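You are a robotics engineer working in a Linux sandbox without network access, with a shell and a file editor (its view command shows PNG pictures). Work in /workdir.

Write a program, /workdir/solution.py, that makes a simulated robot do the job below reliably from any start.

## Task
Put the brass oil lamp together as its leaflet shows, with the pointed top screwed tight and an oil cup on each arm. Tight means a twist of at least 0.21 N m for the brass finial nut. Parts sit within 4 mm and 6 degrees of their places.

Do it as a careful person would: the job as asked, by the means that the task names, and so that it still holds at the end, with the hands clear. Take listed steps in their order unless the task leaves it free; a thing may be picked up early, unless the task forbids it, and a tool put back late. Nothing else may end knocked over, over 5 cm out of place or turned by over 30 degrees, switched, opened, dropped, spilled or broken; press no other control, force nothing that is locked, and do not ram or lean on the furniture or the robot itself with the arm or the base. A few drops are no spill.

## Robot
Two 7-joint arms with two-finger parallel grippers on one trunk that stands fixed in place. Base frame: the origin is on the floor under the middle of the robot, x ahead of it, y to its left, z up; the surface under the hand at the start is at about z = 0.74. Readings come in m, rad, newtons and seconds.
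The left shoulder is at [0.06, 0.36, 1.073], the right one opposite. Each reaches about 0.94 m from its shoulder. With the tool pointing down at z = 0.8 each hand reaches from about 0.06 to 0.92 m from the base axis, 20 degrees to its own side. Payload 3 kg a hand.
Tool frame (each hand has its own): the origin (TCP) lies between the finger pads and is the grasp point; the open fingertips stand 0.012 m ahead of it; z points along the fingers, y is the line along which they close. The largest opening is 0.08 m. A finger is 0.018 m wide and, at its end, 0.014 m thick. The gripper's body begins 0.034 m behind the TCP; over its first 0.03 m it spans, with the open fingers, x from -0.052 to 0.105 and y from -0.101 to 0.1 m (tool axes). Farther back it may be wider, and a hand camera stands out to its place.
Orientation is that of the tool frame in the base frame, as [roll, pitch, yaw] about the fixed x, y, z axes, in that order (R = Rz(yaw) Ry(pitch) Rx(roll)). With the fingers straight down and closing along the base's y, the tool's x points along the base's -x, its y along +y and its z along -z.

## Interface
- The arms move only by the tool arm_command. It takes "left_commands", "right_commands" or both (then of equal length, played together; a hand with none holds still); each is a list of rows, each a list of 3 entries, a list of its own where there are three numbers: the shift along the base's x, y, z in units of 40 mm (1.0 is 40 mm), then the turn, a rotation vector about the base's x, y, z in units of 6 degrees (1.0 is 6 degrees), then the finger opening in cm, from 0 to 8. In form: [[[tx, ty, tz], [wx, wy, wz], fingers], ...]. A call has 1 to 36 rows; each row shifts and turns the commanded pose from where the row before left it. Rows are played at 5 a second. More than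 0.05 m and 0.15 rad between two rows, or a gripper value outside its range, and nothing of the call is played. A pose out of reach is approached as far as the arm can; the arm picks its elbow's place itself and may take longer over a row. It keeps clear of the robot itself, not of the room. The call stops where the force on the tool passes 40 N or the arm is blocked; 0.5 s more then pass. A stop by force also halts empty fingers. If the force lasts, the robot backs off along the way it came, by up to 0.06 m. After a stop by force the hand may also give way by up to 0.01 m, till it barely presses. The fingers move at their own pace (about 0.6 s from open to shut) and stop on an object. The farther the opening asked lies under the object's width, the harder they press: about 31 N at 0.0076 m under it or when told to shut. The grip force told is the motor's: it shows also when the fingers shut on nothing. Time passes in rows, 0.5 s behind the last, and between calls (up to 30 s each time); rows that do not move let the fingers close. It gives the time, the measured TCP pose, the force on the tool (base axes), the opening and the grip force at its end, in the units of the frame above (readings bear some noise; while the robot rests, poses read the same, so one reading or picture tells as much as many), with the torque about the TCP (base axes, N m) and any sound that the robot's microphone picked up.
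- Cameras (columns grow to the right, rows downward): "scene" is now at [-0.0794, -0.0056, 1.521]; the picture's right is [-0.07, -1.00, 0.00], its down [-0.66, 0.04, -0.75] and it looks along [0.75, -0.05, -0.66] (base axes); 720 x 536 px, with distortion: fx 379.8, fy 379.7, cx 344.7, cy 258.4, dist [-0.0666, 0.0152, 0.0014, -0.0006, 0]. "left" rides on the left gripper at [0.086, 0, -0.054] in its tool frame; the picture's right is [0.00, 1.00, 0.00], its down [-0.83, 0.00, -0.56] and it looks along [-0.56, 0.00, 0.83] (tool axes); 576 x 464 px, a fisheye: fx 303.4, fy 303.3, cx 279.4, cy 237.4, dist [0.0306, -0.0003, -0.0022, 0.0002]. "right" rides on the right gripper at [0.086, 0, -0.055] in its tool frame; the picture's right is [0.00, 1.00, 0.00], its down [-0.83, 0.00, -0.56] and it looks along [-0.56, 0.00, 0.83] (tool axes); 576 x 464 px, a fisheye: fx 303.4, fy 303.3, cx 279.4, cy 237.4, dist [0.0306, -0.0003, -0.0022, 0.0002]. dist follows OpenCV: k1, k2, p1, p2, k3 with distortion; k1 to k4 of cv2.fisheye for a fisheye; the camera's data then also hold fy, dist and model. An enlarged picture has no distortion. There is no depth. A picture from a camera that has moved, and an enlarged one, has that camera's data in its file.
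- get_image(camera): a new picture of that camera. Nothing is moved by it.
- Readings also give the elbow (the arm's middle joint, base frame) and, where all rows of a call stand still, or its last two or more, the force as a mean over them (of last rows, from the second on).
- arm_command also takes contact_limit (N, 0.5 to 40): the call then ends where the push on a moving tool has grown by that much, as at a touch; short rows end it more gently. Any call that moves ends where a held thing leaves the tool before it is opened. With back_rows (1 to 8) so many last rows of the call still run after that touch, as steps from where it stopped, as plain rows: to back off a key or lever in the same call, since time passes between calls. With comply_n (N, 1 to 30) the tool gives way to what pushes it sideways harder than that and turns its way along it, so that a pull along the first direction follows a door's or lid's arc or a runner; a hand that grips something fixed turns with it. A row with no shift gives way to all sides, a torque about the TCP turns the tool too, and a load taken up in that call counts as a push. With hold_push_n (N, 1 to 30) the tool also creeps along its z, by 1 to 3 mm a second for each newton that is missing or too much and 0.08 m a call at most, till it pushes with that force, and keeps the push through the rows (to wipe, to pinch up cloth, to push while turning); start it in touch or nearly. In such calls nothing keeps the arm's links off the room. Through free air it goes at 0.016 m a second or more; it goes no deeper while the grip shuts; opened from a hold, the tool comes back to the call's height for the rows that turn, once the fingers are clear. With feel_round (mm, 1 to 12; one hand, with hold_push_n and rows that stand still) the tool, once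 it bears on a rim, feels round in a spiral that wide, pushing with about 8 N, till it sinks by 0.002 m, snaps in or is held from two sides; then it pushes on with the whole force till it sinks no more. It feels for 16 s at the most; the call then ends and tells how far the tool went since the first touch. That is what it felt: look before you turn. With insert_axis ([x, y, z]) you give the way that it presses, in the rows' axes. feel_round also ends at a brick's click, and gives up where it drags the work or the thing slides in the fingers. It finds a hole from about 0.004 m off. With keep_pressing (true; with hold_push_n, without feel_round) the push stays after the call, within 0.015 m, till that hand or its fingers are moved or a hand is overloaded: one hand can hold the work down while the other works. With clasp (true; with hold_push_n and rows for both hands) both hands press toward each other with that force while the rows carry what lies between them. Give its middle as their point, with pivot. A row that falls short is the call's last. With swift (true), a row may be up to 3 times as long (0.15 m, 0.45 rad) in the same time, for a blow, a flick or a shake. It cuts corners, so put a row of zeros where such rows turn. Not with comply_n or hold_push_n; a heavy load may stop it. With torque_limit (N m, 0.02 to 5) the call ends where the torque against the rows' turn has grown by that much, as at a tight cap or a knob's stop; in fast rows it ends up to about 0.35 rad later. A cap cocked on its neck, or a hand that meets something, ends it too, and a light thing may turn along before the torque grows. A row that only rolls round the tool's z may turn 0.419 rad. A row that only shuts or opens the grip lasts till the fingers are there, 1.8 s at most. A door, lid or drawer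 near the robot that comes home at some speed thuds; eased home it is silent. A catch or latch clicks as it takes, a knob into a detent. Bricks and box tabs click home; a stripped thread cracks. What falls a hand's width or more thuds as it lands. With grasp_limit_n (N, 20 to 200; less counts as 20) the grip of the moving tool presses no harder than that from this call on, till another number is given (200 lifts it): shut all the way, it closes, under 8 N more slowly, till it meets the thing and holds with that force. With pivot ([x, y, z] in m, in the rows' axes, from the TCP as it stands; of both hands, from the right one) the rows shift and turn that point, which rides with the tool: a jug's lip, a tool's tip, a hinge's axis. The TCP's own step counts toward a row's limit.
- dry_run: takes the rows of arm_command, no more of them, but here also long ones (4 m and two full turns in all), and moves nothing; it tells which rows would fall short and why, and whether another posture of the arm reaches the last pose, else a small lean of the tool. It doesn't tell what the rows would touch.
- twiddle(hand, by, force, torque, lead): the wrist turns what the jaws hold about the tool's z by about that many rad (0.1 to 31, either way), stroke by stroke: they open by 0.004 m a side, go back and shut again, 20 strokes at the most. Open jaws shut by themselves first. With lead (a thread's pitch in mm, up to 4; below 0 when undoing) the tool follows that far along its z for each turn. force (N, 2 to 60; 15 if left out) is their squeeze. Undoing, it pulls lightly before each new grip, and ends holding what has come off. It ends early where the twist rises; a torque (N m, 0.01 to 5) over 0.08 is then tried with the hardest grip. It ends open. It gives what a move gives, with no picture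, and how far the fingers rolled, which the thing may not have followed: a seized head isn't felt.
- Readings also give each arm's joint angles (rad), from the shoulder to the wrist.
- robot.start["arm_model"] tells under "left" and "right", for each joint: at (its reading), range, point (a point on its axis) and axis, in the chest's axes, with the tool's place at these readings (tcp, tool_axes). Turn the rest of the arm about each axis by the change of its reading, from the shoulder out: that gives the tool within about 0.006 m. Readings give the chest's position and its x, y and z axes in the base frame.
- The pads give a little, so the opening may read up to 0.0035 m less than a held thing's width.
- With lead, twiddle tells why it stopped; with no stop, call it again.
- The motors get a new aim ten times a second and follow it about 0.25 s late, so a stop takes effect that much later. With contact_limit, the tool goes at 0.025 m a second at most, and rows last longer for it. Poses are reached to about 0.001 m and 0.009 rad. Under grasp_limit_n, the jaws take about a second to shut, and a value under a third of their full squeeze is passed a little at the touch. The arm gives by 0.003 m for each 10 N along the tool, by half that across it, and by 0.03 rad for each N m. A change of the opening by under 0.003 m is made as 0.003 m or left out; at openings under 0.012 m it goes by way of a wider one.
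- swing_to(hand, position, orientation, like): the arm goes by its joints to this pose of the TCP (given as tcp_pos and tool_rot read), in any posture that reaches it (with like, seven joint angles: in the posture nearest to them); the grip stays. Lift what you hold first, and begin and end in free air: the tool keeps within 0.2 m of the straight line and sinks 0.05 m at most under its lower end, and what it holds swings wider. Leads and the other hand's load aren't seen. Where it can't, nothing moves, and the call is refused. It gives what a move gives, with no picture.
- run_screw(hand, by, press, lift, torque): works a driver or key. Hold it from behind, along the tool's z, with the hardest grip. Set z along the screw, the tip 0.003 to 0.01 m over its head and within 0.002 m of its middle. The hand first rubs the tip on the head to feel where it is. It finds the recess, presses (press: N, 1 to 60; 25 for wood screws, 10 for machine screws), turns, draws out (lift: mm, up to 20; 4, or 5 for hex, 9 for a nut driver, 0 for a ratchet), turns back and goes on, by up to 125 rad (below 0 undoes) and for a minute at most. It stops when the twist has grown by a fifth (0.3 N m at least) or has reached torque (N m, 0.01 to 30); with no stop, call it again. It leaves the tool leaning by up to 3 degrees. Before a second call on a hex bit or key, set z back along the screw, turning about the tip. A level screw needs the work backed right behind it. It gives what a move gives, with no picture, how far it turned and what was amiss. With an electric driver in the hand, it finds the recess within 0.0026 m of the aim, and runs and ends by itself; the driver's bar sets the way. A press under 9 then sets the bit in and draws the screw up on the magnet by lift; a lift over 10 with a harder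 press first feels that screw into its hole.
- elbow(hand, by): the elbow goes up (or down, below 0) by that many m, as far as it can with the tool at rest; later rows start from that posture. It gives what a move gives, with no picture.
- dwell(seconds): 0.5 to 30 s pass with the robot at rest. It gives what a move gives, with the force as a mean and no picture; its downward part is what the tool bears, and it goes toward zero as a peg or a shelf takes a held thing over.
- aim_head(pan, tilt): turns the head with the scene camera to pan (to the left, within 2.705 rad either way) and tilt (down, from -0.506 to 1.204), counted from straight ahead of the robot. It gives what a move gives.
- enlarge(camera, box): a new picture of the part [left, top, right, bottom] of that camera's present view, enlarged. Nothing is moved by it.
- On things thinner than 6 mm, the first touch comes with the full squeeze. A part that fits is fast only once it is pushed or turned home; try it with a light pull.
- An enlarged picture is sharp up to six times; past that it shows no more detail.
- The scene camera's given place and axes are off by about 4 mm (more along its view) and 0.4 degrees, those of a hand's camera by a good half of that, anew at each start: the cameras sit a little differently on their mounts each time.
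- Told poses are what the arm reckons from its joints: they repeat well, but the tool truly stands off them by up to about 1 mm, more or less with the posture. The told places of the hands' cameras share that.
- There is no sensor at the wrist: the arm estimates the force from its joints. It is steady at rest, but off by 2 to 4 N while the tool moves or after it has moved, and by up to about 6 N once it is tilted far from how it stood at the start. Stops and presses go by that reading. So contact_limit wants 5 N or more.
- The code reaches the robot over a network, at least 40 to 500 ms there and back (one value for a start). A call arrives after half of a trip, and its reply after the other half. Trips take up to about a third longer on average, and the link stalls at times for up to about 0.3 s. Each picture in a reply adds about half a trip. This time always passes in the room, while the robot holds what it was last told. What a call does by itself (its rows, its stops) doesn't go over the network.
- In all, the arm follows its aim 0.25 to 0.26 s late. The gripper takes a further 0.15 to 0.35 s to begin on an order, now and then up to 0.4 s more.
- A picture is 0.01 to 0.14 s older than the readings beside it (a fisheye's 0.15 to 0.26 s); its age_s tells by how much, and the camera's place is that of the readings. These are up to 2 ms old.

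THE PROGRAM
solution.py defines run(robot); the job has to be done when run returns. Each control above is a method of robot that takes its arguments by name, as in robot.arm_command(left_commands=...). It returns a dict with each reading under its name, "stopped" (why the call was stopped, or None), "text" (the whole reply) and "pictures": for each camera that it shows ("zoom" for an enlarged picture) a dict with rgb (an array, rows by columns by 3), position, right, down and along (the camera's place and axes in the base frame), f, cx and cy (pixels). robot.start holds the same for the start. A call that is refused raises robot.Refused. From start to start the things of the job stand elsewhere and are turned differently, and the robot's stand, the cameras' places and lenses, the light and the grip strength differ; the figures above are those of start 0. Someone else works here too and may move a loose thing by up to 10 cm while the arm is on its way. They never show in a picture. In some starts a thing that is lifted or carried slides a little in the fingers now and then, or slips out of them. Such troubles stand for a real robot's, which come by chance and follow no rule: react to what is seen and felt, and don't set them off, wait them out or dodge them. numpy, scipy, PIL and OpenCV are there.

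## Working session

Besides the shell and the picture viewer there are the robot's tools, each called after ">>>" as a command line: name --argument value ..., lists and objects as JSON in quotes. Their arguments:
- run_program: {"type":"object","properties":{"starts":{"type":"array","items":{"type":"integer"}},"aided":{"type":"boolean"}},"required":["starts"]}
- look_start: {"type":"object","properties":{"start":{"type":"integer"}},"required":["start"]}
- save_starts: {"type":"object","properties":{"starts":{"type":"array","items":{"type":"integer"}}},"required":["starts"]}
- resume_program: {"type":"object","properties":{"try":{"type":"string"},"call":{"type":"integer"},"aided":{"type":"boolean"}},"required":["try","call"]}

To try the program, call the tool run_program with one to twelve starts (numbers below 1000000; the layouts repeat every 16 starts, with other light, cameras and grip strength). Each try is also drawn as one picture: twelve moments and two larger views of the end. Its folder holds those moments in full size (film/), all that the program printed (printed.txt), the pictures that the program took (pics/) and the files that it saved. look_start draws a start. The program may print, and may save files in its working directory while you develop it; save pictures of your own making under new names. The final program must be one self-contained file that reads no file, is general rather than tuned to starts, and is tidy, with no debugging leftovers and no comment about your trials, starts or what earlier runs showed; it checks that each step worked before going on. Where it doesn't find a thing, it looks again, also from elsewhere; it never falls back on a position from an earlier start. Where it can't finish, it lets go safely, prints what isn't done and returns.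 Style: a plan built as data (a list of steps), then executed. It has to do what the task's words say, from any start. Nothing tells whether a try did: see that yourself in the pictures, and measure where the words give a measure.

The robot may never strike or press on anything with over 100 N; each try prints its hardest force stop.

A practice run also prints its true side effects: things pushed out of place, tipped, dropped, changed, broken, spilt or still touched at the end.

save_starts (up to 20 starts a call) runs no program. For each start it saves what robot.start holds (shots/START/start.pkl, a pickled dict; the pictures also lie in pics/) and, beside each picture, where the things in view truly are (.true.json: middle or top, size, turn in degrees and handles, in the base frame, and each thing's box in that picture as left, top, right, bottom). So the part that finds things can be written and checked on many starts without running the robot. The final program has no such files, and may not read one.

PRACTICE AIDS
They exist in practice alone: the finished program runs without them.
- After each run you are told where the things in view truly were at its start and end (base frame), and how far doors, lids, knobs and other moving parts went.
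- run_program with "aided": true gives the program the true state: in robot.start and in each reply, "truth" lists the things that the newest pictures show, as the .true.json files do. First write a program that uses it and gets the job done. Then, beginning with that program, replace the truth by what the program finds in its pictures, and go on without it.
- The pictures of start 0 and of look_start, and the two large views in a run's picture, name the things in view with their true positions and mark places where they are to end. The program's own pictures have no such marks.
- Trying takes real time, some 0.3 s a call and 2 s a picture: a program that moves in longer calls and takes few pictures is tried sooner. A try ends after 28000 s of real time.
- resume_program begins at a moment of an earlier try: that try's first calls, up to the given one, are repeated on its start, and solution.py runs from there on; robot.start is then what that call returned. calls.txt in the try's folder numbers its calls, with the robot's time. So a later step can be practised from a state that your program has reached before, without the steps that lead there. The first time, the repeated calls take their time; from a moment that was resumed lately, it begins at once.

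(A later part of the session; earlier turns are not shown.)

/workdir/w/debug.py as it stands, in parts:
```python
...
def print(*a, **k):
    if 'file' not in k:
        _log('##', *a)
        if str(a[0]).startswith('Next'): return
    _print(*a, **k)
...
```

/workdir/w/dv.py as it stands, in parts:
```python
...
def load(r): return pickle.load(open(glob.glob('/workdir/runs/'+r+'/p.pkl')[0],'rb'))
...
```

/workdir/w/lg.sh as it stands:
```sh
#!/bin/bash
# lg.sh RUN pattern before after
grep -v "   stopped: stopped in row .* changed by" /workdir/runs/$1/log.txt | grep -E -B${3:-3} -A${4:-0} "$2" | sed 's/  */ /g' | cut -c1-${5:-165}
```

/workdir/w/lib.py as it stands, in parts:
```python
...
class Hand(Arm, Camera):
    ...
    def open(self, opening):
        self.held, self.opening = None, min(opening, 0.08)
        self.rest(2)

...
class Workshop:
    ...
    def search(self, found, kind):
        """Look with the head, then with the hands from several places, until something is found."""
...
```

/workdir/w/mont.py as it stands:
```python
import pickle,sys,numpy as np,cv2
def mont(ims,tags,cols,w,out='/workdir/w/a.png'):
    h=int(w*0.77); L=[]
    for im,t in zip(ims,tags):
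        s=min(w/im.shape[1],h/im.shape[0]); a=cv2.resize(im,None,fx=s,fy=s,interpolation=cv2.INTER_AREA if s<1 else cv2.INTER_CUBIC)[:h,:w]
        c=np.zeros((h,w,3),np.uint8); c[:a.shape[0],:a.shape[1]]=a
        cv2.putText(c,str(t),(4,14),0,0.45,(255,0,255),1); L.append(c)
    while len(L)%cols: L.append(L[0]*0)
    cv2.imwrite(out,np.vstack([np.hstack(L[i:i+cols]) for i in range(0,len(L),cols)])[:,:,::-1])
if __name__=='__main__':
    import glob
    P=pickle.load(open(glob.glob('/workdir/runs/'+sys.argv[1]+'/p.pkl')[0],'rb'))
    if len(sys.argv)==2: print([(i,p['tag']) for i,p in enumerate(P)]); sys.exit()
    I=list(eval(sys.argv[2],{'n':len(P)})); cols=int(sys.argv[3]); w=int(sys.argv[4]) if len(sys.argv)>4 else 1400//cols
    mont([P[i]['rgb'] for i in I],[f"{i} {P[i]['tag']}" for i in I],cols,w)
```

```bash
cd /workdir/w; cp -r src src_bak46; python3 - <<'E'
from dv import *
P=load('046_start5020'); Z_=[i for i,p in enumerate(P) if p['tag'].endswith('overview')]
print(Z_,[(i,p['tag'][:12]) for i,p in enumerate(P) if 'slide_lamp' in p['tag']])
a=Z_[1]+1; b=Z_[-1]+1; s=[i for i,p in enumerate(P) if 'slide_lamp' in p['tag']][-1]
mont([P[i]['rgb'] for i in (a,b,s)],[a,b,s],3,500)
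E
./lg.sh 046_start5020 'SLIDE_LAMP' 0 9 130 | tail -9 | cut -c1-130; ./lg.sh 046_start5020 'no grasp of the oil' 40 0 150 | grep -E 'PICK|found' | tail -6
```

```text
[0, 64, 81, 89, 101, 105, 113, 121, 129, 137, 145, 153, 161, 169, 173, 185, 189, 197, 205, 217, 221, 229, 237, 245, 253, 265, 269, 277] [(27, 'slide_lamp/l'), (28, 'slide_lamp/l'), (72, 'slide_lamp/l'), (73, 'slide_lamp/l')]
 943.4 c315 p71 move r (0.3602 -0.5604 1.0806 y-30 t-0.0) off [ 0.2 -0.4 0.6] F [ 1.5 0.2 -0.4] gap 0.052 q [-0.3 -0.6 -0.3 2.6 -0
 944.7 c316 p71 SWING_TO right [-0.5 -0.6 -0.1 2.6 -0.1 1.1 -0. ]
 950.7 c317 p71 move l (0.6892 -0.0051 0.8117 y-65 t32.1) off [-0.6 -0.1 0.6] F [-1.8 0.2 -0.1] gap 0.0648 q [ 0. 0.9 0.5 1.8 0. 0
 952.1 c318 p71 ELBOW left 0.025274629431519362 [ 0.2 0.8 0.4 1.8 0.4 0.2 -1.2]
 952.1 c319 p72 sight True [ 0.739 -0.108 0.74 ] yaw -14.8 sup 0.65 ERR [ 0.7 -0.3 -0. ] tt 0
 957.0 c320 p72 move l (0.7061 -0.0378 0.7560 y-65 t32.0) off [ 0.4 -0.2 -0. ] F [-2.2 0.3 1.2] gap 0.0648
 962.3 c321 p72 move l (0.7493 -0.1252 0.7605 y-65 t33.0) off [2.3 2.6 4.5] F [-5.7 7.4 7.1] gap 0.0648
 966.0 c323 p72 move l (0.7325 -0.0967 0.8109 y-65 t31.8) off [-1.7 -3.6 -4.1] F [-2. 0.4 0.1] gap 0.0648
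 966.0 c324 p73 sight True [ 0.772 -0.185 0.74 ] yaw -14.3 sup 0.58 ERR [ 3. -4.1 -0. ] tt 0
1987.4 c542 p164 found 
1996.6 c544 p165 found 
2004.7 c547 p166 found 
2019.1 c550 p167 found oil cup(z0.7 az-33) [ 0.822 -0.286] 0.91
2019.1 c550 p167 PICK oil cup right (0.8216 -0.2865 0.7550 y237 t-46.0) cost 3.6
2052.9 c553 p168 found 
```

View /workdir/w/a.png

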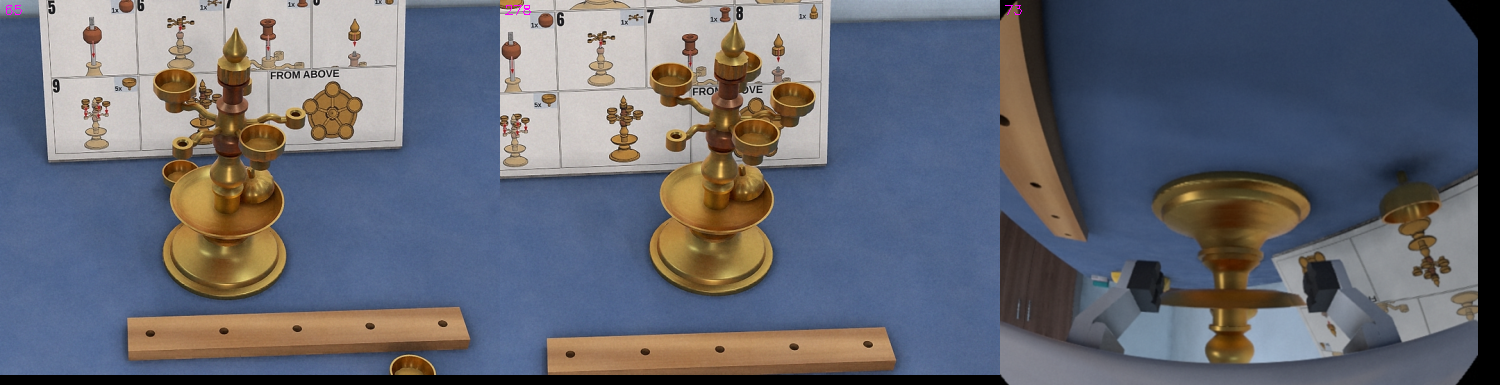

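```bash
cd /workdir/w && python3 - <<'E'
import glob,re
for f in sorted(glob.glob('/workdir/runs/*/log.txt')):
    L=open(f).read().split('\n')
    for i,l in enumerate(L):
        if 'SETBACK' in l and 'slipped' in l:
            j=max(k for k in range(i) if ' shut ' in L[k] or 'PICK' in L[k])
            ev=[re.sub(r'^\s*[\d.]+ c\d+ p\d+\s*','',x).split()[0][:5] for x in L[j+1:i] if x.strip()]
            row=re.search(r'row (\d+)( of \d+)?',L[i-1]+L[i-2])
            print(f.split('/')[-2][:3],l.split('the ')[1].split()[1 if 'bracket' not in l and 'finial' not in l else 0],'%.0fs'%(float(l.split()[0])-float(L[j].split()[0])),'AT-LAMP' if 'sight' in ev else '',row and row.group(0),end='; ')
E
echo; grep -h -c slipped ../runs/033*/printed.txt ../runs/041*/printed.txt | tr '\n' ' '
```

```text
015 cup 5s  row 6; 015 cup 2s  row 8; 017 collar 2s  row 8; 017 stem 5s  row 4; 017 stem 11s  row 30; 017 bead 4s  row 4; 024 bead 5s  row 5; 027 stem 116s AT-LAMP row 14; 028 bracket 2s  row 8; 028 cup 2s  row 6; 032 cup 2s  row 6; 032 cup 2s  row 7; 032 stem 5s  row 5; 032 cup 4s  row 5; 032 cup 2s  row 8; 032 stem 6s  row 3; 032 stem 6s  row 11; 032 cup 6s  row 10; 032 bracket 2s  row 9; 032 cup 2s  row 9; 034 collar 10s  row 7; 036 cup 4s  row 4; 037 collar 1s  row 5; 045 stem 1s  row 5; 046 bead 6s  row 6; 
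1 0 0 0 0 0 0 0 0 2 0 1 0 0 0 1 0 0 3 0 0 1 
```

```bash
cd /workdir/w && cat build.sh && ./build.sh final && wc /workdir/solution.py && python3 -m pyflakes /workdir/solution.py 2>&1 | head; cat mk.sh; nproc
```

```text
#!/bin/bash
# build.sh -> w/lib.py ; build.sh dev ['extra python'] -> solution.py with logging ; build.sh final -> clean solution.py
cd /workdir && cat w/src/*.py > w/lib.py
[ "$1" = dev ] && { cat w/lib.py w/debug.py > solution.py; echo "$2" >> solution.py; }
[ "$1" = final ] && cp w/lib.py solution.py
python3 -c "import sys; sys.path.insert(0,'w'); import lib"
  2267  12930 110728 /workdir/solution.py
python3.13: No module named pyflakes
#!/bin/bash
# mk.sh OUT seeds...
cd /workdir/w; o=$1; shift; echo "$@" | xargs -n 4 -P 2 python3 mock.py > /tmp/$o.txt 2>&1
2
```

```bash
cd /workdir && sed -n 1,620p solution.py
```

```text
"""Assemble the brass oil lamp as its leaflet shows.

The job is the list PLAN at the end of this file. Things are found by fitting their turned
shapes to the pictures; grasps and paths are chosen with a model of the arms and the room.
"""
import itertools
from collections import Counter
from contextlib import suppress
from copy import copy
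from dataclasses import dataclass
from typing import Callable

import cv2
import numpy as np
from scipy.spatial import ConvexHull, cKDTree
from scipy.spatial.distance import cdist
from scipy.spatial.transform import Rotation

MM, DEG = 0.001, np.pi / 180
X, Y, Z = np.eye(3)
TABLE_Z = 0.74


class Setback(Exception):
    """An action did not work out; the step it belongs to may be tried again."""


class FallenShort(Setback):
    """An arm could not follow its rows to their end."""


# ------------------------------------------------------------------ poses (4 x 4, also stacked)

def rot(vector):
    """The rotation matrices of rotation vectors."""
    vector = np.array(vector, float)
    return Rotation.from_rotvec(vector.reshape(-1, 3)).as_matrix().reshape(vector.shape + (3,))


def rotvec(matrix):
    return Rotation.from_matrix(matrix.reshape(-1, 3, 3)).as_rotvec().reshape(matrix.shape[:-1])


def about(axis, angle):
    return rot(np.asarray(angle, float)[..., None] * axis)


def frame(place=(0, 0, 0), axes=np.eye(3)):
    place = np.asarray(place, float)
    pose = np.zeros(np.broadcast_shapes(place.shape[:-1], axes.shape[:-2]) + (4, 4))
    pose[..., :3, :3], pose[..., :3, 3], pose[..., 3, 3] = axes, place, 1
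    return pose


def carry(pose, points):
    """Points given in a pose's frame, expressed in its parent frame."""
    points = np.asarray(points, float)
    if points.ndim == 1:
        return pose[..., :3, :3] @ points + pose[..., :3, 3]
    return points @ np.swapaxes(pose[..., :3, :3], -1, -2) + pose[..., None, :3, 3]


def shifted(pose, by):
    return frame(pose[..., :3, 3] + by, pose[..., :3, :3])


def turned(pose, turn, centre):
    """A pose turned by a rotation matrix about a fixed point."""
    return frame(centre, turn) @ frame(-np.asarray(centre)) @ pose


def length(vector):
    return np.linalg.norm(vector, axis=-1)


def unit(vector):
    return vector / np.maximum(length(vector), 1e-12)[..., None]


def between(a, b):
    """The shortest rotation vector that takes direction a to direction b."""
    normal = np.cross(a, b)
    return unit(normal) * np.arctan2(length(normal), np.sum(a * b, -1))[..., None]


def wrap(angle):
    return (angle + np.pi) % (2 * np.pi) - np.pi


def grid(*values):
    return np.array(list(itertools.product(*values)), float)


inverse = np.linalg.inv


# ------------------------------------------------------------------ the lamp's parts

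def spun(flat, angle):
    """(radius, height) pairs swung about the z axis by angles."""
    r, z, angle = np.broadcast_arrays(flat[..., 0], flat[..., 1], angle)
    return np.stack([r * np.cos(angle), r * np.sin(angle), z], -1)


def ring(radius, spacing):
    return np.linspace(0, 2 * np.pi, int(2 * np.pi * radius / spacing), endpoint=False)


def spread(vector, spacing, offset=0.5):
    """Evenly spaced fractions of a vector."""
    count = max(1, round(length(vector) / spacing))
    return np.outer((np.arange(count) + offset) / count, vector)


class Turned:
    """A solid of revolution; its outline runs (radius, height) in mm, outward, up and back."""

    CELL, MARGIN = 0.25 * MM, 20 * MM

    def __init__(self, outline, metal="brass"):
        self.outline, self.metal = np.array(outline, float) * MM, metal
        self.radius, self.height = self.outline.max(0)
        self.sides = np.roll(self.outline, -1, 0) - self.outline
        self.normals = unit(self.sides[:, ::-1] * [1, -1])
        self.surface = self._skin(6 * MM, 0)[:, :3]
        self.skin = self._skin(max(1.5 * MM, self.radius / 14), 0.5)
        self.corner = np.array([0, self.outline[:, 1].min() - self.MARGIN])
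        columns, rows = ((self.outline.max(0) + self.MARGIN - self.corner) / self.CELL).astype(int)
        filled = np.zeros((rows, columns), np.uint8)
        cv2.fillPoly(filled, [np.int32(np.round((self.outline - self.corner) / self.CELL))], 1)
        self.field = self.CELL * (cv2.distanceTransform(1 - filled, cv2.DIST_L2, 5)
                                  - cv2.distanceTransform(filled, cv2.DIST_L2, 5) + filled)

    def _skin(self, spacing, offset):
        """Rows of point and normal, all over the surface."""
        return np.vstack([np.c_[spun(flat, ring(flat[0], spacing)), spun(normal, ring(flat[0], spacing))]
                          for start, side, normal in zip(self.outline, self.sides, self.normals)
                          for flat in start + spread(side, spacing, offset)])

    def distance(self, points):
        """The distance of points from the surface, negative inside."""
        column = np.hypot(points[..., 0], points[..., 1]) / self.CELL + 0.5
        row = (points[..., 2] - self.corner[1]) / self.CELL + 0.5
        inner_row = np.clip(row, 0, self.field.shape[0] - 1)
        inner_column = np.minimum(column, self.field.shape[1] - 1)
        beyond = np.hypot(row - inner_row, column - inner_column) * self.CELL
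        return self.field[inner_row.astype(int), inner_column.astype(int)] + beyond

    def blocks(self, points, eye):
        """Whether the solid stands between each point and the eye."""
        start, way = points[:, None], (eye - points)[:, None]
        outward, upward = self.normals.T
        level = np.sum(self.normals * self.outline, 1) - upward * start[..., 2]
        climb = upward * way[..., 2]
        a = outward ** 2 * np.sum(way[..., :2] ** 2, -1) - climb ** 2 + 1e-18
        b = outward ** 2 * np.sum(start[..., :2] * way[..., :2], -1) + level * climb
        c = outward ** 2 * np.sum(start[..., :2] ** 2, -1) - level ** 2
        share = (np.sqrt(np.maximum(b * b - a * c, 0)) * [[[1]], [[-1]]] - b) / a
        hit = start + share[..., None] * way
        flat = np.stack([length(hit[..., :2]), hit[..., 2]], -1) - self.outline
        on_side = length(flat) + length(flat - self.sides) < length(self.sides) + 1e-7
        return np.any(on_side & (share > 0) & (share < 1), (0, 2))

    def edges(self, eye, spacing):
        """Rows of point, tangent, normal and 1 on a contour (0 on a crease) as seen from eye."""
        reach, bearing = np.hypot(eye[0], eye[1]), np.arctan2(eye[1], eye[0])
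        rows = []
        for start, side, before, after in zip(self.outline, self.sides,
                                              np.roll(self.normals, 1, 0), self.normals):
            (r, z), angle = start, ring(start[0], spacing)
            sight = np.c_[reach * np.cos(angle - bearing) - r, np.full(len(angle), eye[2] - z)]
            first, second = sight @ before > 0, sight @ after > 0
            contour = (first != second) & (before[0] * after[1] > before[1] * after[0])
            keep = contour | (first & second & (before @ after < np.cos(40 * DEG)))
            rows.append(np.c_[spun(start, angle), spun(X, angle + np.pi / 2),
                              spun(unit(before + after), angle), contour][keep])
            grazing = after[0] * r - after[1] * (eye[2] - z)
            if abs(grazing) < after[0] * reach:
                line = start + spread(side, spacing)
                half = np.full(len(line), np.arccos(grazing / (after[0] * reach)))
                for angle in (bearing - half, bearing + half):
                    rows.append(np.c_[spun(line, angle), spun(unit(side), angle),
                                      spun(after, angle), np.ones(len(line))])
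        return np.vstack(rows)


class Box:
    """A box about the origin; its half sizes are given in mm."""

    def __init__(self, *half):
        self.half = np.array(half) * MM
        self.surface = grid(*[(-1, 1)] * 3) * self.half

    def distance(self, points):
        over = np.abs(points) - self.half
        return length(np.maximum(over, 0)) + np.minimum(over.max(-1), 0)

    def blocks(self, points, eye):
        shares = (self.half * [[[1]], [[-1]]] - points) / (eye - points + 1e-12)
        lens = 1 - 15 * MM / length(eye - points)
        return np.maximum(shares.min(0).max(1), 0) < np.minimum(shares.max(0).min(1), lens)


class Shape:
    """A rigid body made of pieces, each with its pose in the body."""

    def __init__(self, pieces):
        self.pieces = list(pieces)

    def placed(self, pose):
        return Shape((piece, pose @ at) for piece, at in self.pieces)

    def __add__(self, other):
        return Shape(self.pieces + other.pieces)

    @property
    def surface(self):
        return np.vstack([np.zeros((0, 3))] + [carry(at, piece.surface) for piece, at in self.pieces])

    def distance(self, points):
        return np.min([piece.distance(carry(inverse(at), points)) for piece, at in self.pieces], 0)

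    def blocks(self, points, eye):
        hidden = np.zeros(len(points), bool)
        for piece, at in self.pieces:
            back = inverse(at)
            hidden[~hidden] = piece.blocks(carry(back, points[~hidden]), carry(back, eye))
        return hidden


class Kind(Shape):
    """One sort of part. Upright, it is gripped with the pads' middle at grip_z mm; they then
    bear on it at bearing_z mm, where it is width mm wide."""

    def __init__(self, name, body, grip_z, width, bearing_z=None, extra=(), symmetry=0,
                 reversible=False):
        super().__init__([(body, frame())] + list(extra))
        self.name, self.body, self.metal, self.height = name, body, body.metal, body.height
        self.grip_z, self.width, self.bearing_z = grip_z * MM, width * MM, (bearing_z or grip_z) * MM
        widest = body.outline[body.outline[:, 0] == body.radius, 1].mean()
        self.lying_grip_z = np.clip(widest, 13 * MM, self.height - 6 * MM)
        self.symmetry, self.reversible = symmetry, reversible
        self.radius = max(piece.radius + length(at[:2, 3]) for piece, at in self.pieces)
        self.middle = Z * self.height / 2
        self.rests = self._rests(body) if self.radius < 40 * MM else [frame()]

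    @property
    def propped(self):
        """Poses between those of its rests, in which a small part may lean on something."""
        tilts = np.arange(24, 90 if self.reversible else 140, 26) * DEG
        resting = np.arccos([rest[2, 2] for rest in self.rests])
        turns = [about(Y, tilt) for tilt in tilts if np.abs(resting - tilt).min() > 12 * DEG]
        return [frame([-(axes @ self.middle)[0], 0, -np.min(self.surface @ axes[2])], axes)
                for axes in turns if len(self.rests) > 1]

    def _rests(self, body):
        """The poses in which the part can lie on a table at the origin, upright first."""
        rows, columns = np.nonzero(body.field <= 0)
        mass_centre = np.array([0, np.average(rows, weights=columns) * body.CELL + body.corner[1]])
        hull = ConvexHull(np.vstack([body.outline, body.outline * [-1, 1]]))
        rests = [frame()]
        for ends, (across, up, offset) in zip(hull.points[hull.simplices], hull.equations):
            tilt = np.arctan2(abs(across), -up)
            span = np.sort((ends - mass_centre) @ [-up, across])
            steady = span[0] < -1.5 * MM and span[1] > 1.5 * MM
            repeated = across < -1e-6 or tilt < DEG or (self.reversible and tilt > 91 * DEG)
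            if steady and not repeated:
                axes = about(Y, tilt)
                rests.append(frame([-(axes @ self.middle)[0], 0, -offset], axes))
        return rests


def bored(outline, metal="brass", countersunk=False):
    """A turned part with the bore for the rod, which is always countersunk below."""
    top = outline[-1][1]
    mouth = [(6.2, top), (4.5, top - 1.7)] if countersunk else [(4.5, top)]
    return Turned([(4.5, 1.7), (6.2, 0)] + outline + mouth, metal)


def bracket_arms():
    """The five curved arms of the bracket and the sockets at their ends."""
    socket = Turned([(4, 0), (9, 0), (9, 12), (5.7, 12), (4, 10.3)])
    bends = np.array([(15, 0, 6), (27, 0, 6), (38, 0, 11.5), (47, 0, 6), (53, 0, 6)], float)
    arm = [(socket, frame(X * ARM_LENGTH))]
    for start, end in zip(bends, bends[1:]):
        span = length(end - start)
        arm.append((Turned([(0, 0), (3, 0), (3, span), (0, span)], "wire"),
                    frame(start * MM, rot(between(Z, end - start)))))
    return [(piece, spoke @ at) for spoke in SPOKES for piece, at in arm]


ARM_LENGTH = 62 * MM
SPOKES = frame(axes=about(Z, np.arange(5) * 72 * DEG))
THREAD_PITCH_MM = 1.25
ROD = Turned([(0, 42), (4, 42), (4, 237), (3, 238), (0, 238)], "steel")
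FOOT = Kind("foot", Turned([(0, 0), (66, 0), (66, 4), (60, 6), (58, 11), (50, 16.5), (36, 22),
                            (27, 28), (22, 36), (26, 38), (26, 42), (0, 42)]),
            grip_z=215, width=8, extra=[(ROD, frame())])
COLLAR = Kind("bell collar", bored([(23, 0), (23, 4), (14.8, 11.2), (13.8, 14), (12, 26)]),
              grip_z=27, width=27, bearing_z=15)
DISH = Kind("drip dish", bored([(14, 0), (35, 1), (52.3, 4.5), (58, 12), (56.6, 12), (49, 7.5),
                                (35, 4), (12.6, 3), (12.6, 26)]), grip_z=19, width=26)
VASE = Kind("vase stem", bored([(16, 0), (16, 3), (11, 6.7), (14.5, 10.5), (17.3, 14.8), (18.5, 20),
                                (17.6, 24.5), (14.5, 30.5), (11.7, 36), (10.3, 42), (10, 46),
                                (14, 48), (14, 50)]), grip_z=46, width=28, bearing_z=48)
BEAD = Kind("ball bead", bored([(11, 0), (16.3, 6.5), (17, 9), (17, 17), (16.3, 19.5), (11, 26)],
                               "copper", True), grip_z=15, width=34, bearing_z=13.5,
            reversible=True)
BRACKET = Kind("bracket", bored([(13, 0), (15.5, 4), (15.5, 8), (12.5, 13), (12, 24)]),
               grip_z=22, width=25, extra=bracket_arms(), symmetry=5)
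REEL = Kind("reel stem", bored([(15, 0), (15, 3), (9.5, 8), (9.5, 24), (15, 29), (15, 32)],
                               "copper", True), grip_z=27, width=30, reversible=True)
FINIAL = Kind("finial", Turned([(0, 14), (4.2, 14), (4.2, 1.7), (6, 0), (11.5, 0), (14.5, 3.5),
                                (15, 17), (13, 17.5), (7, 21), (10, 25.5), (11.2, 31), (9.5, 35),
                                (5.5, 41), (3.7, 45), (0.4, 52), (0, 52)]), grip_z=18, width=30)
CUP = Kind("oil cup", Turned([(0, 0), (2.2, 0), (3.6, 2), (3.6, 11.6), (7.5, 11.8), (16.5, 17),
                              (20.5, 21), (21, 26), (21.2, 31.5), (19.2, 31.5), (18.5, 23),
                              (16, 19), (0, 19)]), grip_z=29, width=42, bearing_z=26)
KINDS = [FOOT, COLLAR, DISH, VASE, BEAD, BRACKET, REEL, FINIAL, CUP]


def hand_shape(gap):
    """The gripper and its camera in the tool frame, with the fingers a gap apart."""
    def box(centre, half, turn=(0, 0, 0)):
        return Box(*half), frame(np.array(centre) * MM, rot(np.array(turn) * DEG))

    pieces = [box((0, 0, -47), (21, 101, 13)), box((0, 0, -80), (32, 103, 20)),
              box((-41, 0, -66.5), (11, 16, 18.5)), box((50, 0, -79), (34, 10, 7), (0, -23, 0)),
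              box((89.5, 0, -61), (11, 16, 11), (0, -34, 0))]
    for side in (-1, 1):
        inner = side * gap / 2 / MM
        pieces += [box((0, inner + side * 7.25, 3), (9, 7.25, 9)),
                   box((0, inner + side * 17.2, -14.5), (10.5, 3.5, 10.5), (side * 30, 0, 0)),
                   box((0, inner + side * 19, -29), (10.5, 7, 6))]
    return Shape(pieces)


@dataclass(eq=False)
class Thing:
    """A part somewhere in the room, and the share of its outline that was seen there."""

    kind: Kind
    pose: np.ndarray
    support: float = 1.0

    @property
    def middle(self):
        return carry(self.pose, self.kind.middle)

    @property
    def shape(self):
        return self.kind.placed(self.pose)

    @property
    def upright(self):
        return self.pose[2, 2] > np.cos(12 * DEG)

    @property
    def as_laid_out(self):
        """Whether it rests as such a part does unless it has fallen."""
        return self.upright or self.kind is FINIAL


def combined(things):
    return sum((thing.shape for thing in things), Shape([]))


# ------------------------------------------------------------------ pictures

TABLE_COLOUR = np.array([0.55, 0.70, 1.0])
RAIL_HEIGHT = 14 * MM
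LEAFLET_LEAN = 23 * DEG     # it leans back on its easel by at least this much


def sample(image, pixels):
    """An image's values on a two-dimensional array of pixels, zero outside it."""
    return cv2.remap(image, np.float32(pixels), None, cv2.INTER_LINEAR)


class View:
    """A picture with its camera. The camera's axes are right, down and along the view."""

    def __init__(self, rgb, camera, focal, centre, model=None, dist=None):
        self.rgb, self.camera = np.asarray(rgb, np.float32), camera
        self.focal, self.centre = np.array(focal, float), np.array(centre, float)
        self.model, self.dist = model, dist
        self.cover = Shape([])      # the hand that bears the camera

    @classmethod
    def of(cls, picture):
        axes = rot(rotvec(np.c_[picture["right"], picture["down"], picture["along"]]))
        return cls(picture["rgb"], frame(picture["position"], axes),
                   (picture["f"], picture.get("fy", picture["f"])), (picture["cx"], picture["cy"]),
                   picture.get("model"), picture.get("dist"))

    @property
    def eye(self):
        return self.camera[:3, 3]

    @property
    def size(self):
        return np.array(self.rgb.shape[1::-1])

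    def project(self, points):
        local = (points - self.eye) @ self.camera[:3, :3]
        flat, depth = local[..., :2], local[..., 2:]
        if self.model == "fisheye":
            angle = np.arctan2(length(flat)[..., None], depth)
            flat = unit(flat) * angle * np.polyval([*self.dist[3::-1], 1], angle ** 2)
        else:
            flat = flat / np.maximum(depth, 1e-3)
            if self.dist is not None:
                square = np.sum(flat ** 2, -1, keepdims=True)
                k1, k2, p1, p2 = self.dist[:4]
                skew = 2 * (flat @ [p2, p1])[..., None]
                flat = flat * (1 + k1 * square + k2 * square ** 2 + skew) + square * [p2, p1]
        return flat * self.focal + self.centre

    def ground(self, z):
        """For each pixel, about where its ray meets a level plane."""
        flat = (np.stack(np.meshgrid(*map(np.arange, self.size)), -1) - self.centre) / self.focal
        radius = length(flat)[..., None]
        if self.dist is not None:
            radius = radius / (1 + self.dist[0] * radius ** 2 + self.dist[1] * radius ** 4)
        angle = radius if self.model == "fisheye" else np.arctan(radius)
        rays = np.dstack([unit(flat) * np.sin(angle), np.cos(angle)]) @ self.camera[:3, :3].T
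        return self.eye + rays * (z - self.eye[2]) / np.minimum(rays[..., 2:], -1e-3)

    def shows(self, pixels):
        return np.all((pixels > 3) & (pixels < self.size - 4), -1)

    def pixel_size(self, point):
        """About how many metres a pixel spans at a point."""
        return length(point - self.eye) / self.focal[0]

    def table_top(self, masks):
        """The mask of the table with all that stands on it."""
        table = cv2.morphologyEx(np.uint8(masks["table"] > 0.5), cv2.MORPH_OPEN, np.ones((5, 5)))
        patches, _ = cv2.findContours(table, cv2.RETR_EXTERNAL, cv2.CHAIN_APPROX_SIMPLE)
        top = np.zeros_like(table)
        if patches:
            cv2.fillConvexPoly(top, cv2.convexHull(max(patches, key=cv2.contourArea)), 1)
        return top > 0

    def silhouette(self, shape, margin=5 * MM):
        """The mask of a placed shape."""
        mask = np.zeros(self.rgb.shape[:2], np.uint8)
        points = shape.surface
        for (column, row), pixel in zip(self.project(points), self.pixel_size(points)):
            if abs(column) + abs(row) < 1e4:
                cv2.circle(mask, (round(column), round(row)), round(margin / pixel), 1, -1)
        return mask > 0

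    def table_colour(self):
        """The table's colour in this picture, or None if too little of the table is seen."""
        spots = grid(np.arange(0.56, 0.9, 0.01), np.arange(-0.4, 0.3, 0.01), [TABLE_Z])
        colours = sample(self.rgb, self.project(spots[None]))[0]
        colours = colours[colours.min(1) > 12]
        if len(colours) < 300:
            return None
        blueness = colours[:, 2] / colours[:, 0]
        return np.median(colours[blueness >= np.median(blueness)], 0)

    def balance(self, table_colour):
        """Take out the colour cast and the exposure, judging by the table."""
        self.rgb = cv2.GaussianBlur(self.rgb * np.float32(TABLE_COLOUR / table_colour), (0, 0), 0.6)
        return self


def tints(rgb):
    """Yellowness and redness of balanced colours."""
    red, green, blue = np.moveaxis(rgb, -1, 0)
    return (green - blue) / (green + blue + 0.1), (red - green) / (red + green + 0.1)


def ramp(value, low, high):
    return np.clip((value - low) / (high - low), 0, 1)


def mount_error(view, tool, gap):
    """How far a hand's camera sits off its told place, by the seams of the dark finger pads."""
    corner = np.array([10.2, 8.8, -5.6]) * MM + Y * gap / 2
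    seam = corner + np.vstack([spread(Z * 14 * MM, MM), spread(X * -15 * MM, MM)])
    grey = cv2.GaussianBlur(view.rgb.sum(2), (0, 0), 1)

    def brightness(points, errors):
        both_fingers = np.vstack([points, points * [1, -1, 1]])
        pixels = view.project(carry(tool, both_fingers - errors[:, None]))
        return sample(grey, pixels)

    best = np.zeros(3)
    for step in (1.4 * MM, 0.3 * MM, 0.06 * MM):
        errors, across = best + grid(*[np.arange(-7, 8)] * 3) * step, Y * max(step, 0.4 * MM)
        contrast = brightness(seam + across, errors) - brightness(seam - across, errors)
        best = errors[np.sqrt(np.maximum(contrast, 0)).mean(1).argmax()]
    return best


# ------------------------------------------------------------------ fitting shapes to pictures

def visible_edges(view, shape, cover, spacing):
    """A shape's edge points in sight, their outward directions in the picture, and which of
    them lie on its outline."""
    rows = []
    for piece, at in shape.pieces:
        if piece.metal != "steel":
            edges = piece.edges(carry(inverse(at), view.eye), spacing)
            rows.append(np.c_[carry(at, edges[:, :3]), edges[:, 3:6] @ at[:3, :3].T,
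                              edges[:, 6:9] @ at[:3, :3].T, edges[:, 9]])
    rows = np.vstack(rows)
    rows = rows[view.shows(view.project(rows[:, :3]))]
    rows = rows[~(shape + cover + view.cover).blocks(rows[:, :3] + 0.3 * MM * rows[:, 6:9], view.eye)]
    points, tangents, normals = rows[:, :3], rows[:, 3:6], rows[:, 6:9]
    pixels = view.project(points)
    outward = unit(view.project(points + 0.1 * MM * tangents) - pixels)[:, ::-1] * [1, -1]
    outward[np.sum(outward * (view.project(points + 0.1 * MM * normals) - pixels), 1) < 0] *= -1
    behind = view.eye + 10 * (points + 1.5 * MM * normals - view.eye)
    return points, outward, (rows[:, 9] > 0) & ~(shape + cover).blocks(behind, view.eye)


def find_edges(view, pixels, outward, outline, reach):
    """For each pixel, how far outward the likeliest edge lies within reach, and how clear it is."""
    steps = np.arange(-np.ceil(reach) - 3, np.ceil(reach) + 3.1, 0.5)
    lines = pixels[:, None] + steps[:, None] * outward[:, None]
    along = (outward[:, ::-1] * [1, -1])[:, None]
    colours = sum(sample(view.rgb, lines + k * along) for k in (-1.5, 0, 1.5)) / 3
    change = (colours[:, 7:-3] - colours[:, 3:-7]) / (colours.mean((1, 2), keepdims=True) + 0.1)
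    warmth = sum(tints(colours))
    metal_ends = ramp(warmth[:, :-10] - warmth[:, 10:], 0.03, 0.2) * ramp(warmth[:, :-10], -0.05, 0.1)
    strength = np.hypot(change.mean(2), 2 * (change[..., 0] - change[..., 2]))
    strength *= np.where(outline[:, None], metal_ends, 1)
    steps, rows = steps[5:-5], np.arange(len(pixels))
    left, middle, right = strength[:, :-2], strength[:, 1:-1], strength[:, 2:]
    peaks = np.where((middle >= left) & (middle >= right), middle, 0)
    best = np.argmax(np.sqrt(peaks) * np.exp(-0.5 * (steps[1:-1] / reach) ** 2), 1)
    fraction = ((right - left) / np.maximum(2 * middle - left - right, 1e-6))[rows, best]
    return steps[1:-1][best] + 0.25 * np.clip(fraction, -1, 1), ramp(peaks[rows, best], 0.08, 0.3)


def fit(view, shape, pose, slack, cover=Shape([]), axes=None, reach=5 * MM, creases=0):
    """Move a shape until its edges meet those of the picture; returns its pose and its support.

    slack tells how far it may well be off: in mm along, then in degrees about the given axes.
    creases is the weight of inner edges; at 1 all edges count alike, whatever their colours.
    """
    axes = frame(pose[:3, 3]) if axes is None else axes
    slack = np.array(slack, float) * np.repeat([MM, DEG], 3)
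    pixel = view.pixel_size(pose[:3, 3])

    def motion(amounts):
        return axes @ frame(amounts[:3] * slack[:3], rot(amounts[3:] * slack[3:])) @ inverse(axes)

    amounts = np.zeros(6)
    for turn, share in enumerate((1, 1, 0.7, 0.5, 0.35, 0.25, 0.2, 0.2)):
        if turn % 3 == 0:
            points, outward, outline = visible_edges(view, shape.placed(motion(amounts) @ pose),
                                                     cover, min(5 * pixel, 3 * MM))
            points = carry(inverse(motion(amounts)), points)
            if outline.sum() < 10:
                return pose, 0.0
        pixels = view.project(carry(motion(amounts), points))
        span = max(2.5, share * reach / pixel)
        offsets, clarity = find_edges(view, pixels, outward, outline & (creases < 1), span)
        slopes = np.stack([np.sum((view.project(carry(motion(amounts + nudge), points)) - pixels)
                                  * outward, 1) / 0.01 for nudge in 0.01 * np.eye(6)], 1)
        trust = np.where(outline, 1, max(creases, 0.35 * (1 - share)))
        step = np.zeros(6)
        for scale in (span, span / 2, span / 3):
            weights = 0.25 * trust * clarity / (1 + ((offsets - slopes @ step) / scale) ** 2) ** 2
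            step = np.linalg.solve(slopes.T * weights @ slopes + np.eye(6),
                                   slopes.T * weights @ offsets - amounts)
        amounts += step
    agreement = clarity * np.exp(-0.5 * (offsets / max(1.0, 0.6 * MM / pixel)) ** 2)
    return motion(amounts) @ pose, np.average(agreement, weights=trust)


def rod_offset(view, tip, across, cover):
    """How far the rod stands off its supposed place across the line of sight; None if unseen."""
    axis = tip - spread(Z * 0.09, 2 * MM, 2)
    for side in (-1, 1):
        flank = axis + side * 1.5 * ROD.radius * across
        axis = axis[view.shows(view.project(flank)) & ~(cover + view.cover).blocks(flank, view.eye)]
    if len(axis) < 8:
        return None
    offsets = np.arange(-110, 111) * 0.1 * MM
    colours = sample(view.rgb, view.project(axis[:, None] + offsets[:, None] * across))
    change = length(colours[:, 8:] - colours[:, :-8]) / (colours.mean((1, 2))[:, None] + 0.1)
    edge, width = np.sqrt(change).mean(0), round(2 * ROD.radius / (0.1 * MM))
    best = np.argmax(edge[width:] * edge[:-width])
    offset, contrast = offsets[best + 4 + width // 2], np.sqrt(edge[best] * edge[best + width])
    return offset if contrast > 1.3 * np.median(edge) and abs(offset) < 2.4 * MM else None


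# ------------------------------------------------------------------ finding things on the table

def materials(view):
    """For each pixel, how much it looks like brass, copper, any metal or wood, and the table."""
    yellowness, redness = tints(view.rgb)
    warm = ramp(yellowness + redness, -0.05, 0.08) * ramp(view.rgb.sum(2), 0.2, 0.4)
    return {"brass": warm * ramp(yellowness - redness, 0.03, 0.09),
            "copper": warm * ramp(redness - yellowness, -0.02, 0.03),
            "warm": ramp(yellowness + redness, 0.08, 0.2),
            "table": ramp(yellowness + redness, -0.16, -0.22) * ramp(view.rgb.sum(2), 0.5, 0.9)}


def within_work_area(points):
    return (points[..., 0] > 0.25) & (length(points[..., :2]) < 1.16) & (np.abs(points[..., 1]) < 0.7)


def slide_into_place(view, mask, shape, pose, radius):
    """The pose and quality of the best match to a mask of a shape slid about on the table."""
    points, outward, outline = visible_edges(view, shape.placed(pose), Shape([]), 4 * MM)
    if outline.sum() < 10:
        return pose, 0.0
    steps = np.arange(-radius, radius, 3 * MM)
    shifts = grid(steps, steps, [0])
    pixels = view.project(points[outline] + shifts[:, None])
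    margin = outward[outline] * max(1.5, 2.5 * MM / view.pixel_size(pose[:3, 3]))
    quality = np.mean(sample(mask, pixels - margin) * (1 - sample(mask, pixels + margin)), 1)
    return shifted(pose, shifts[quality.argmax()]), quality.max()
```

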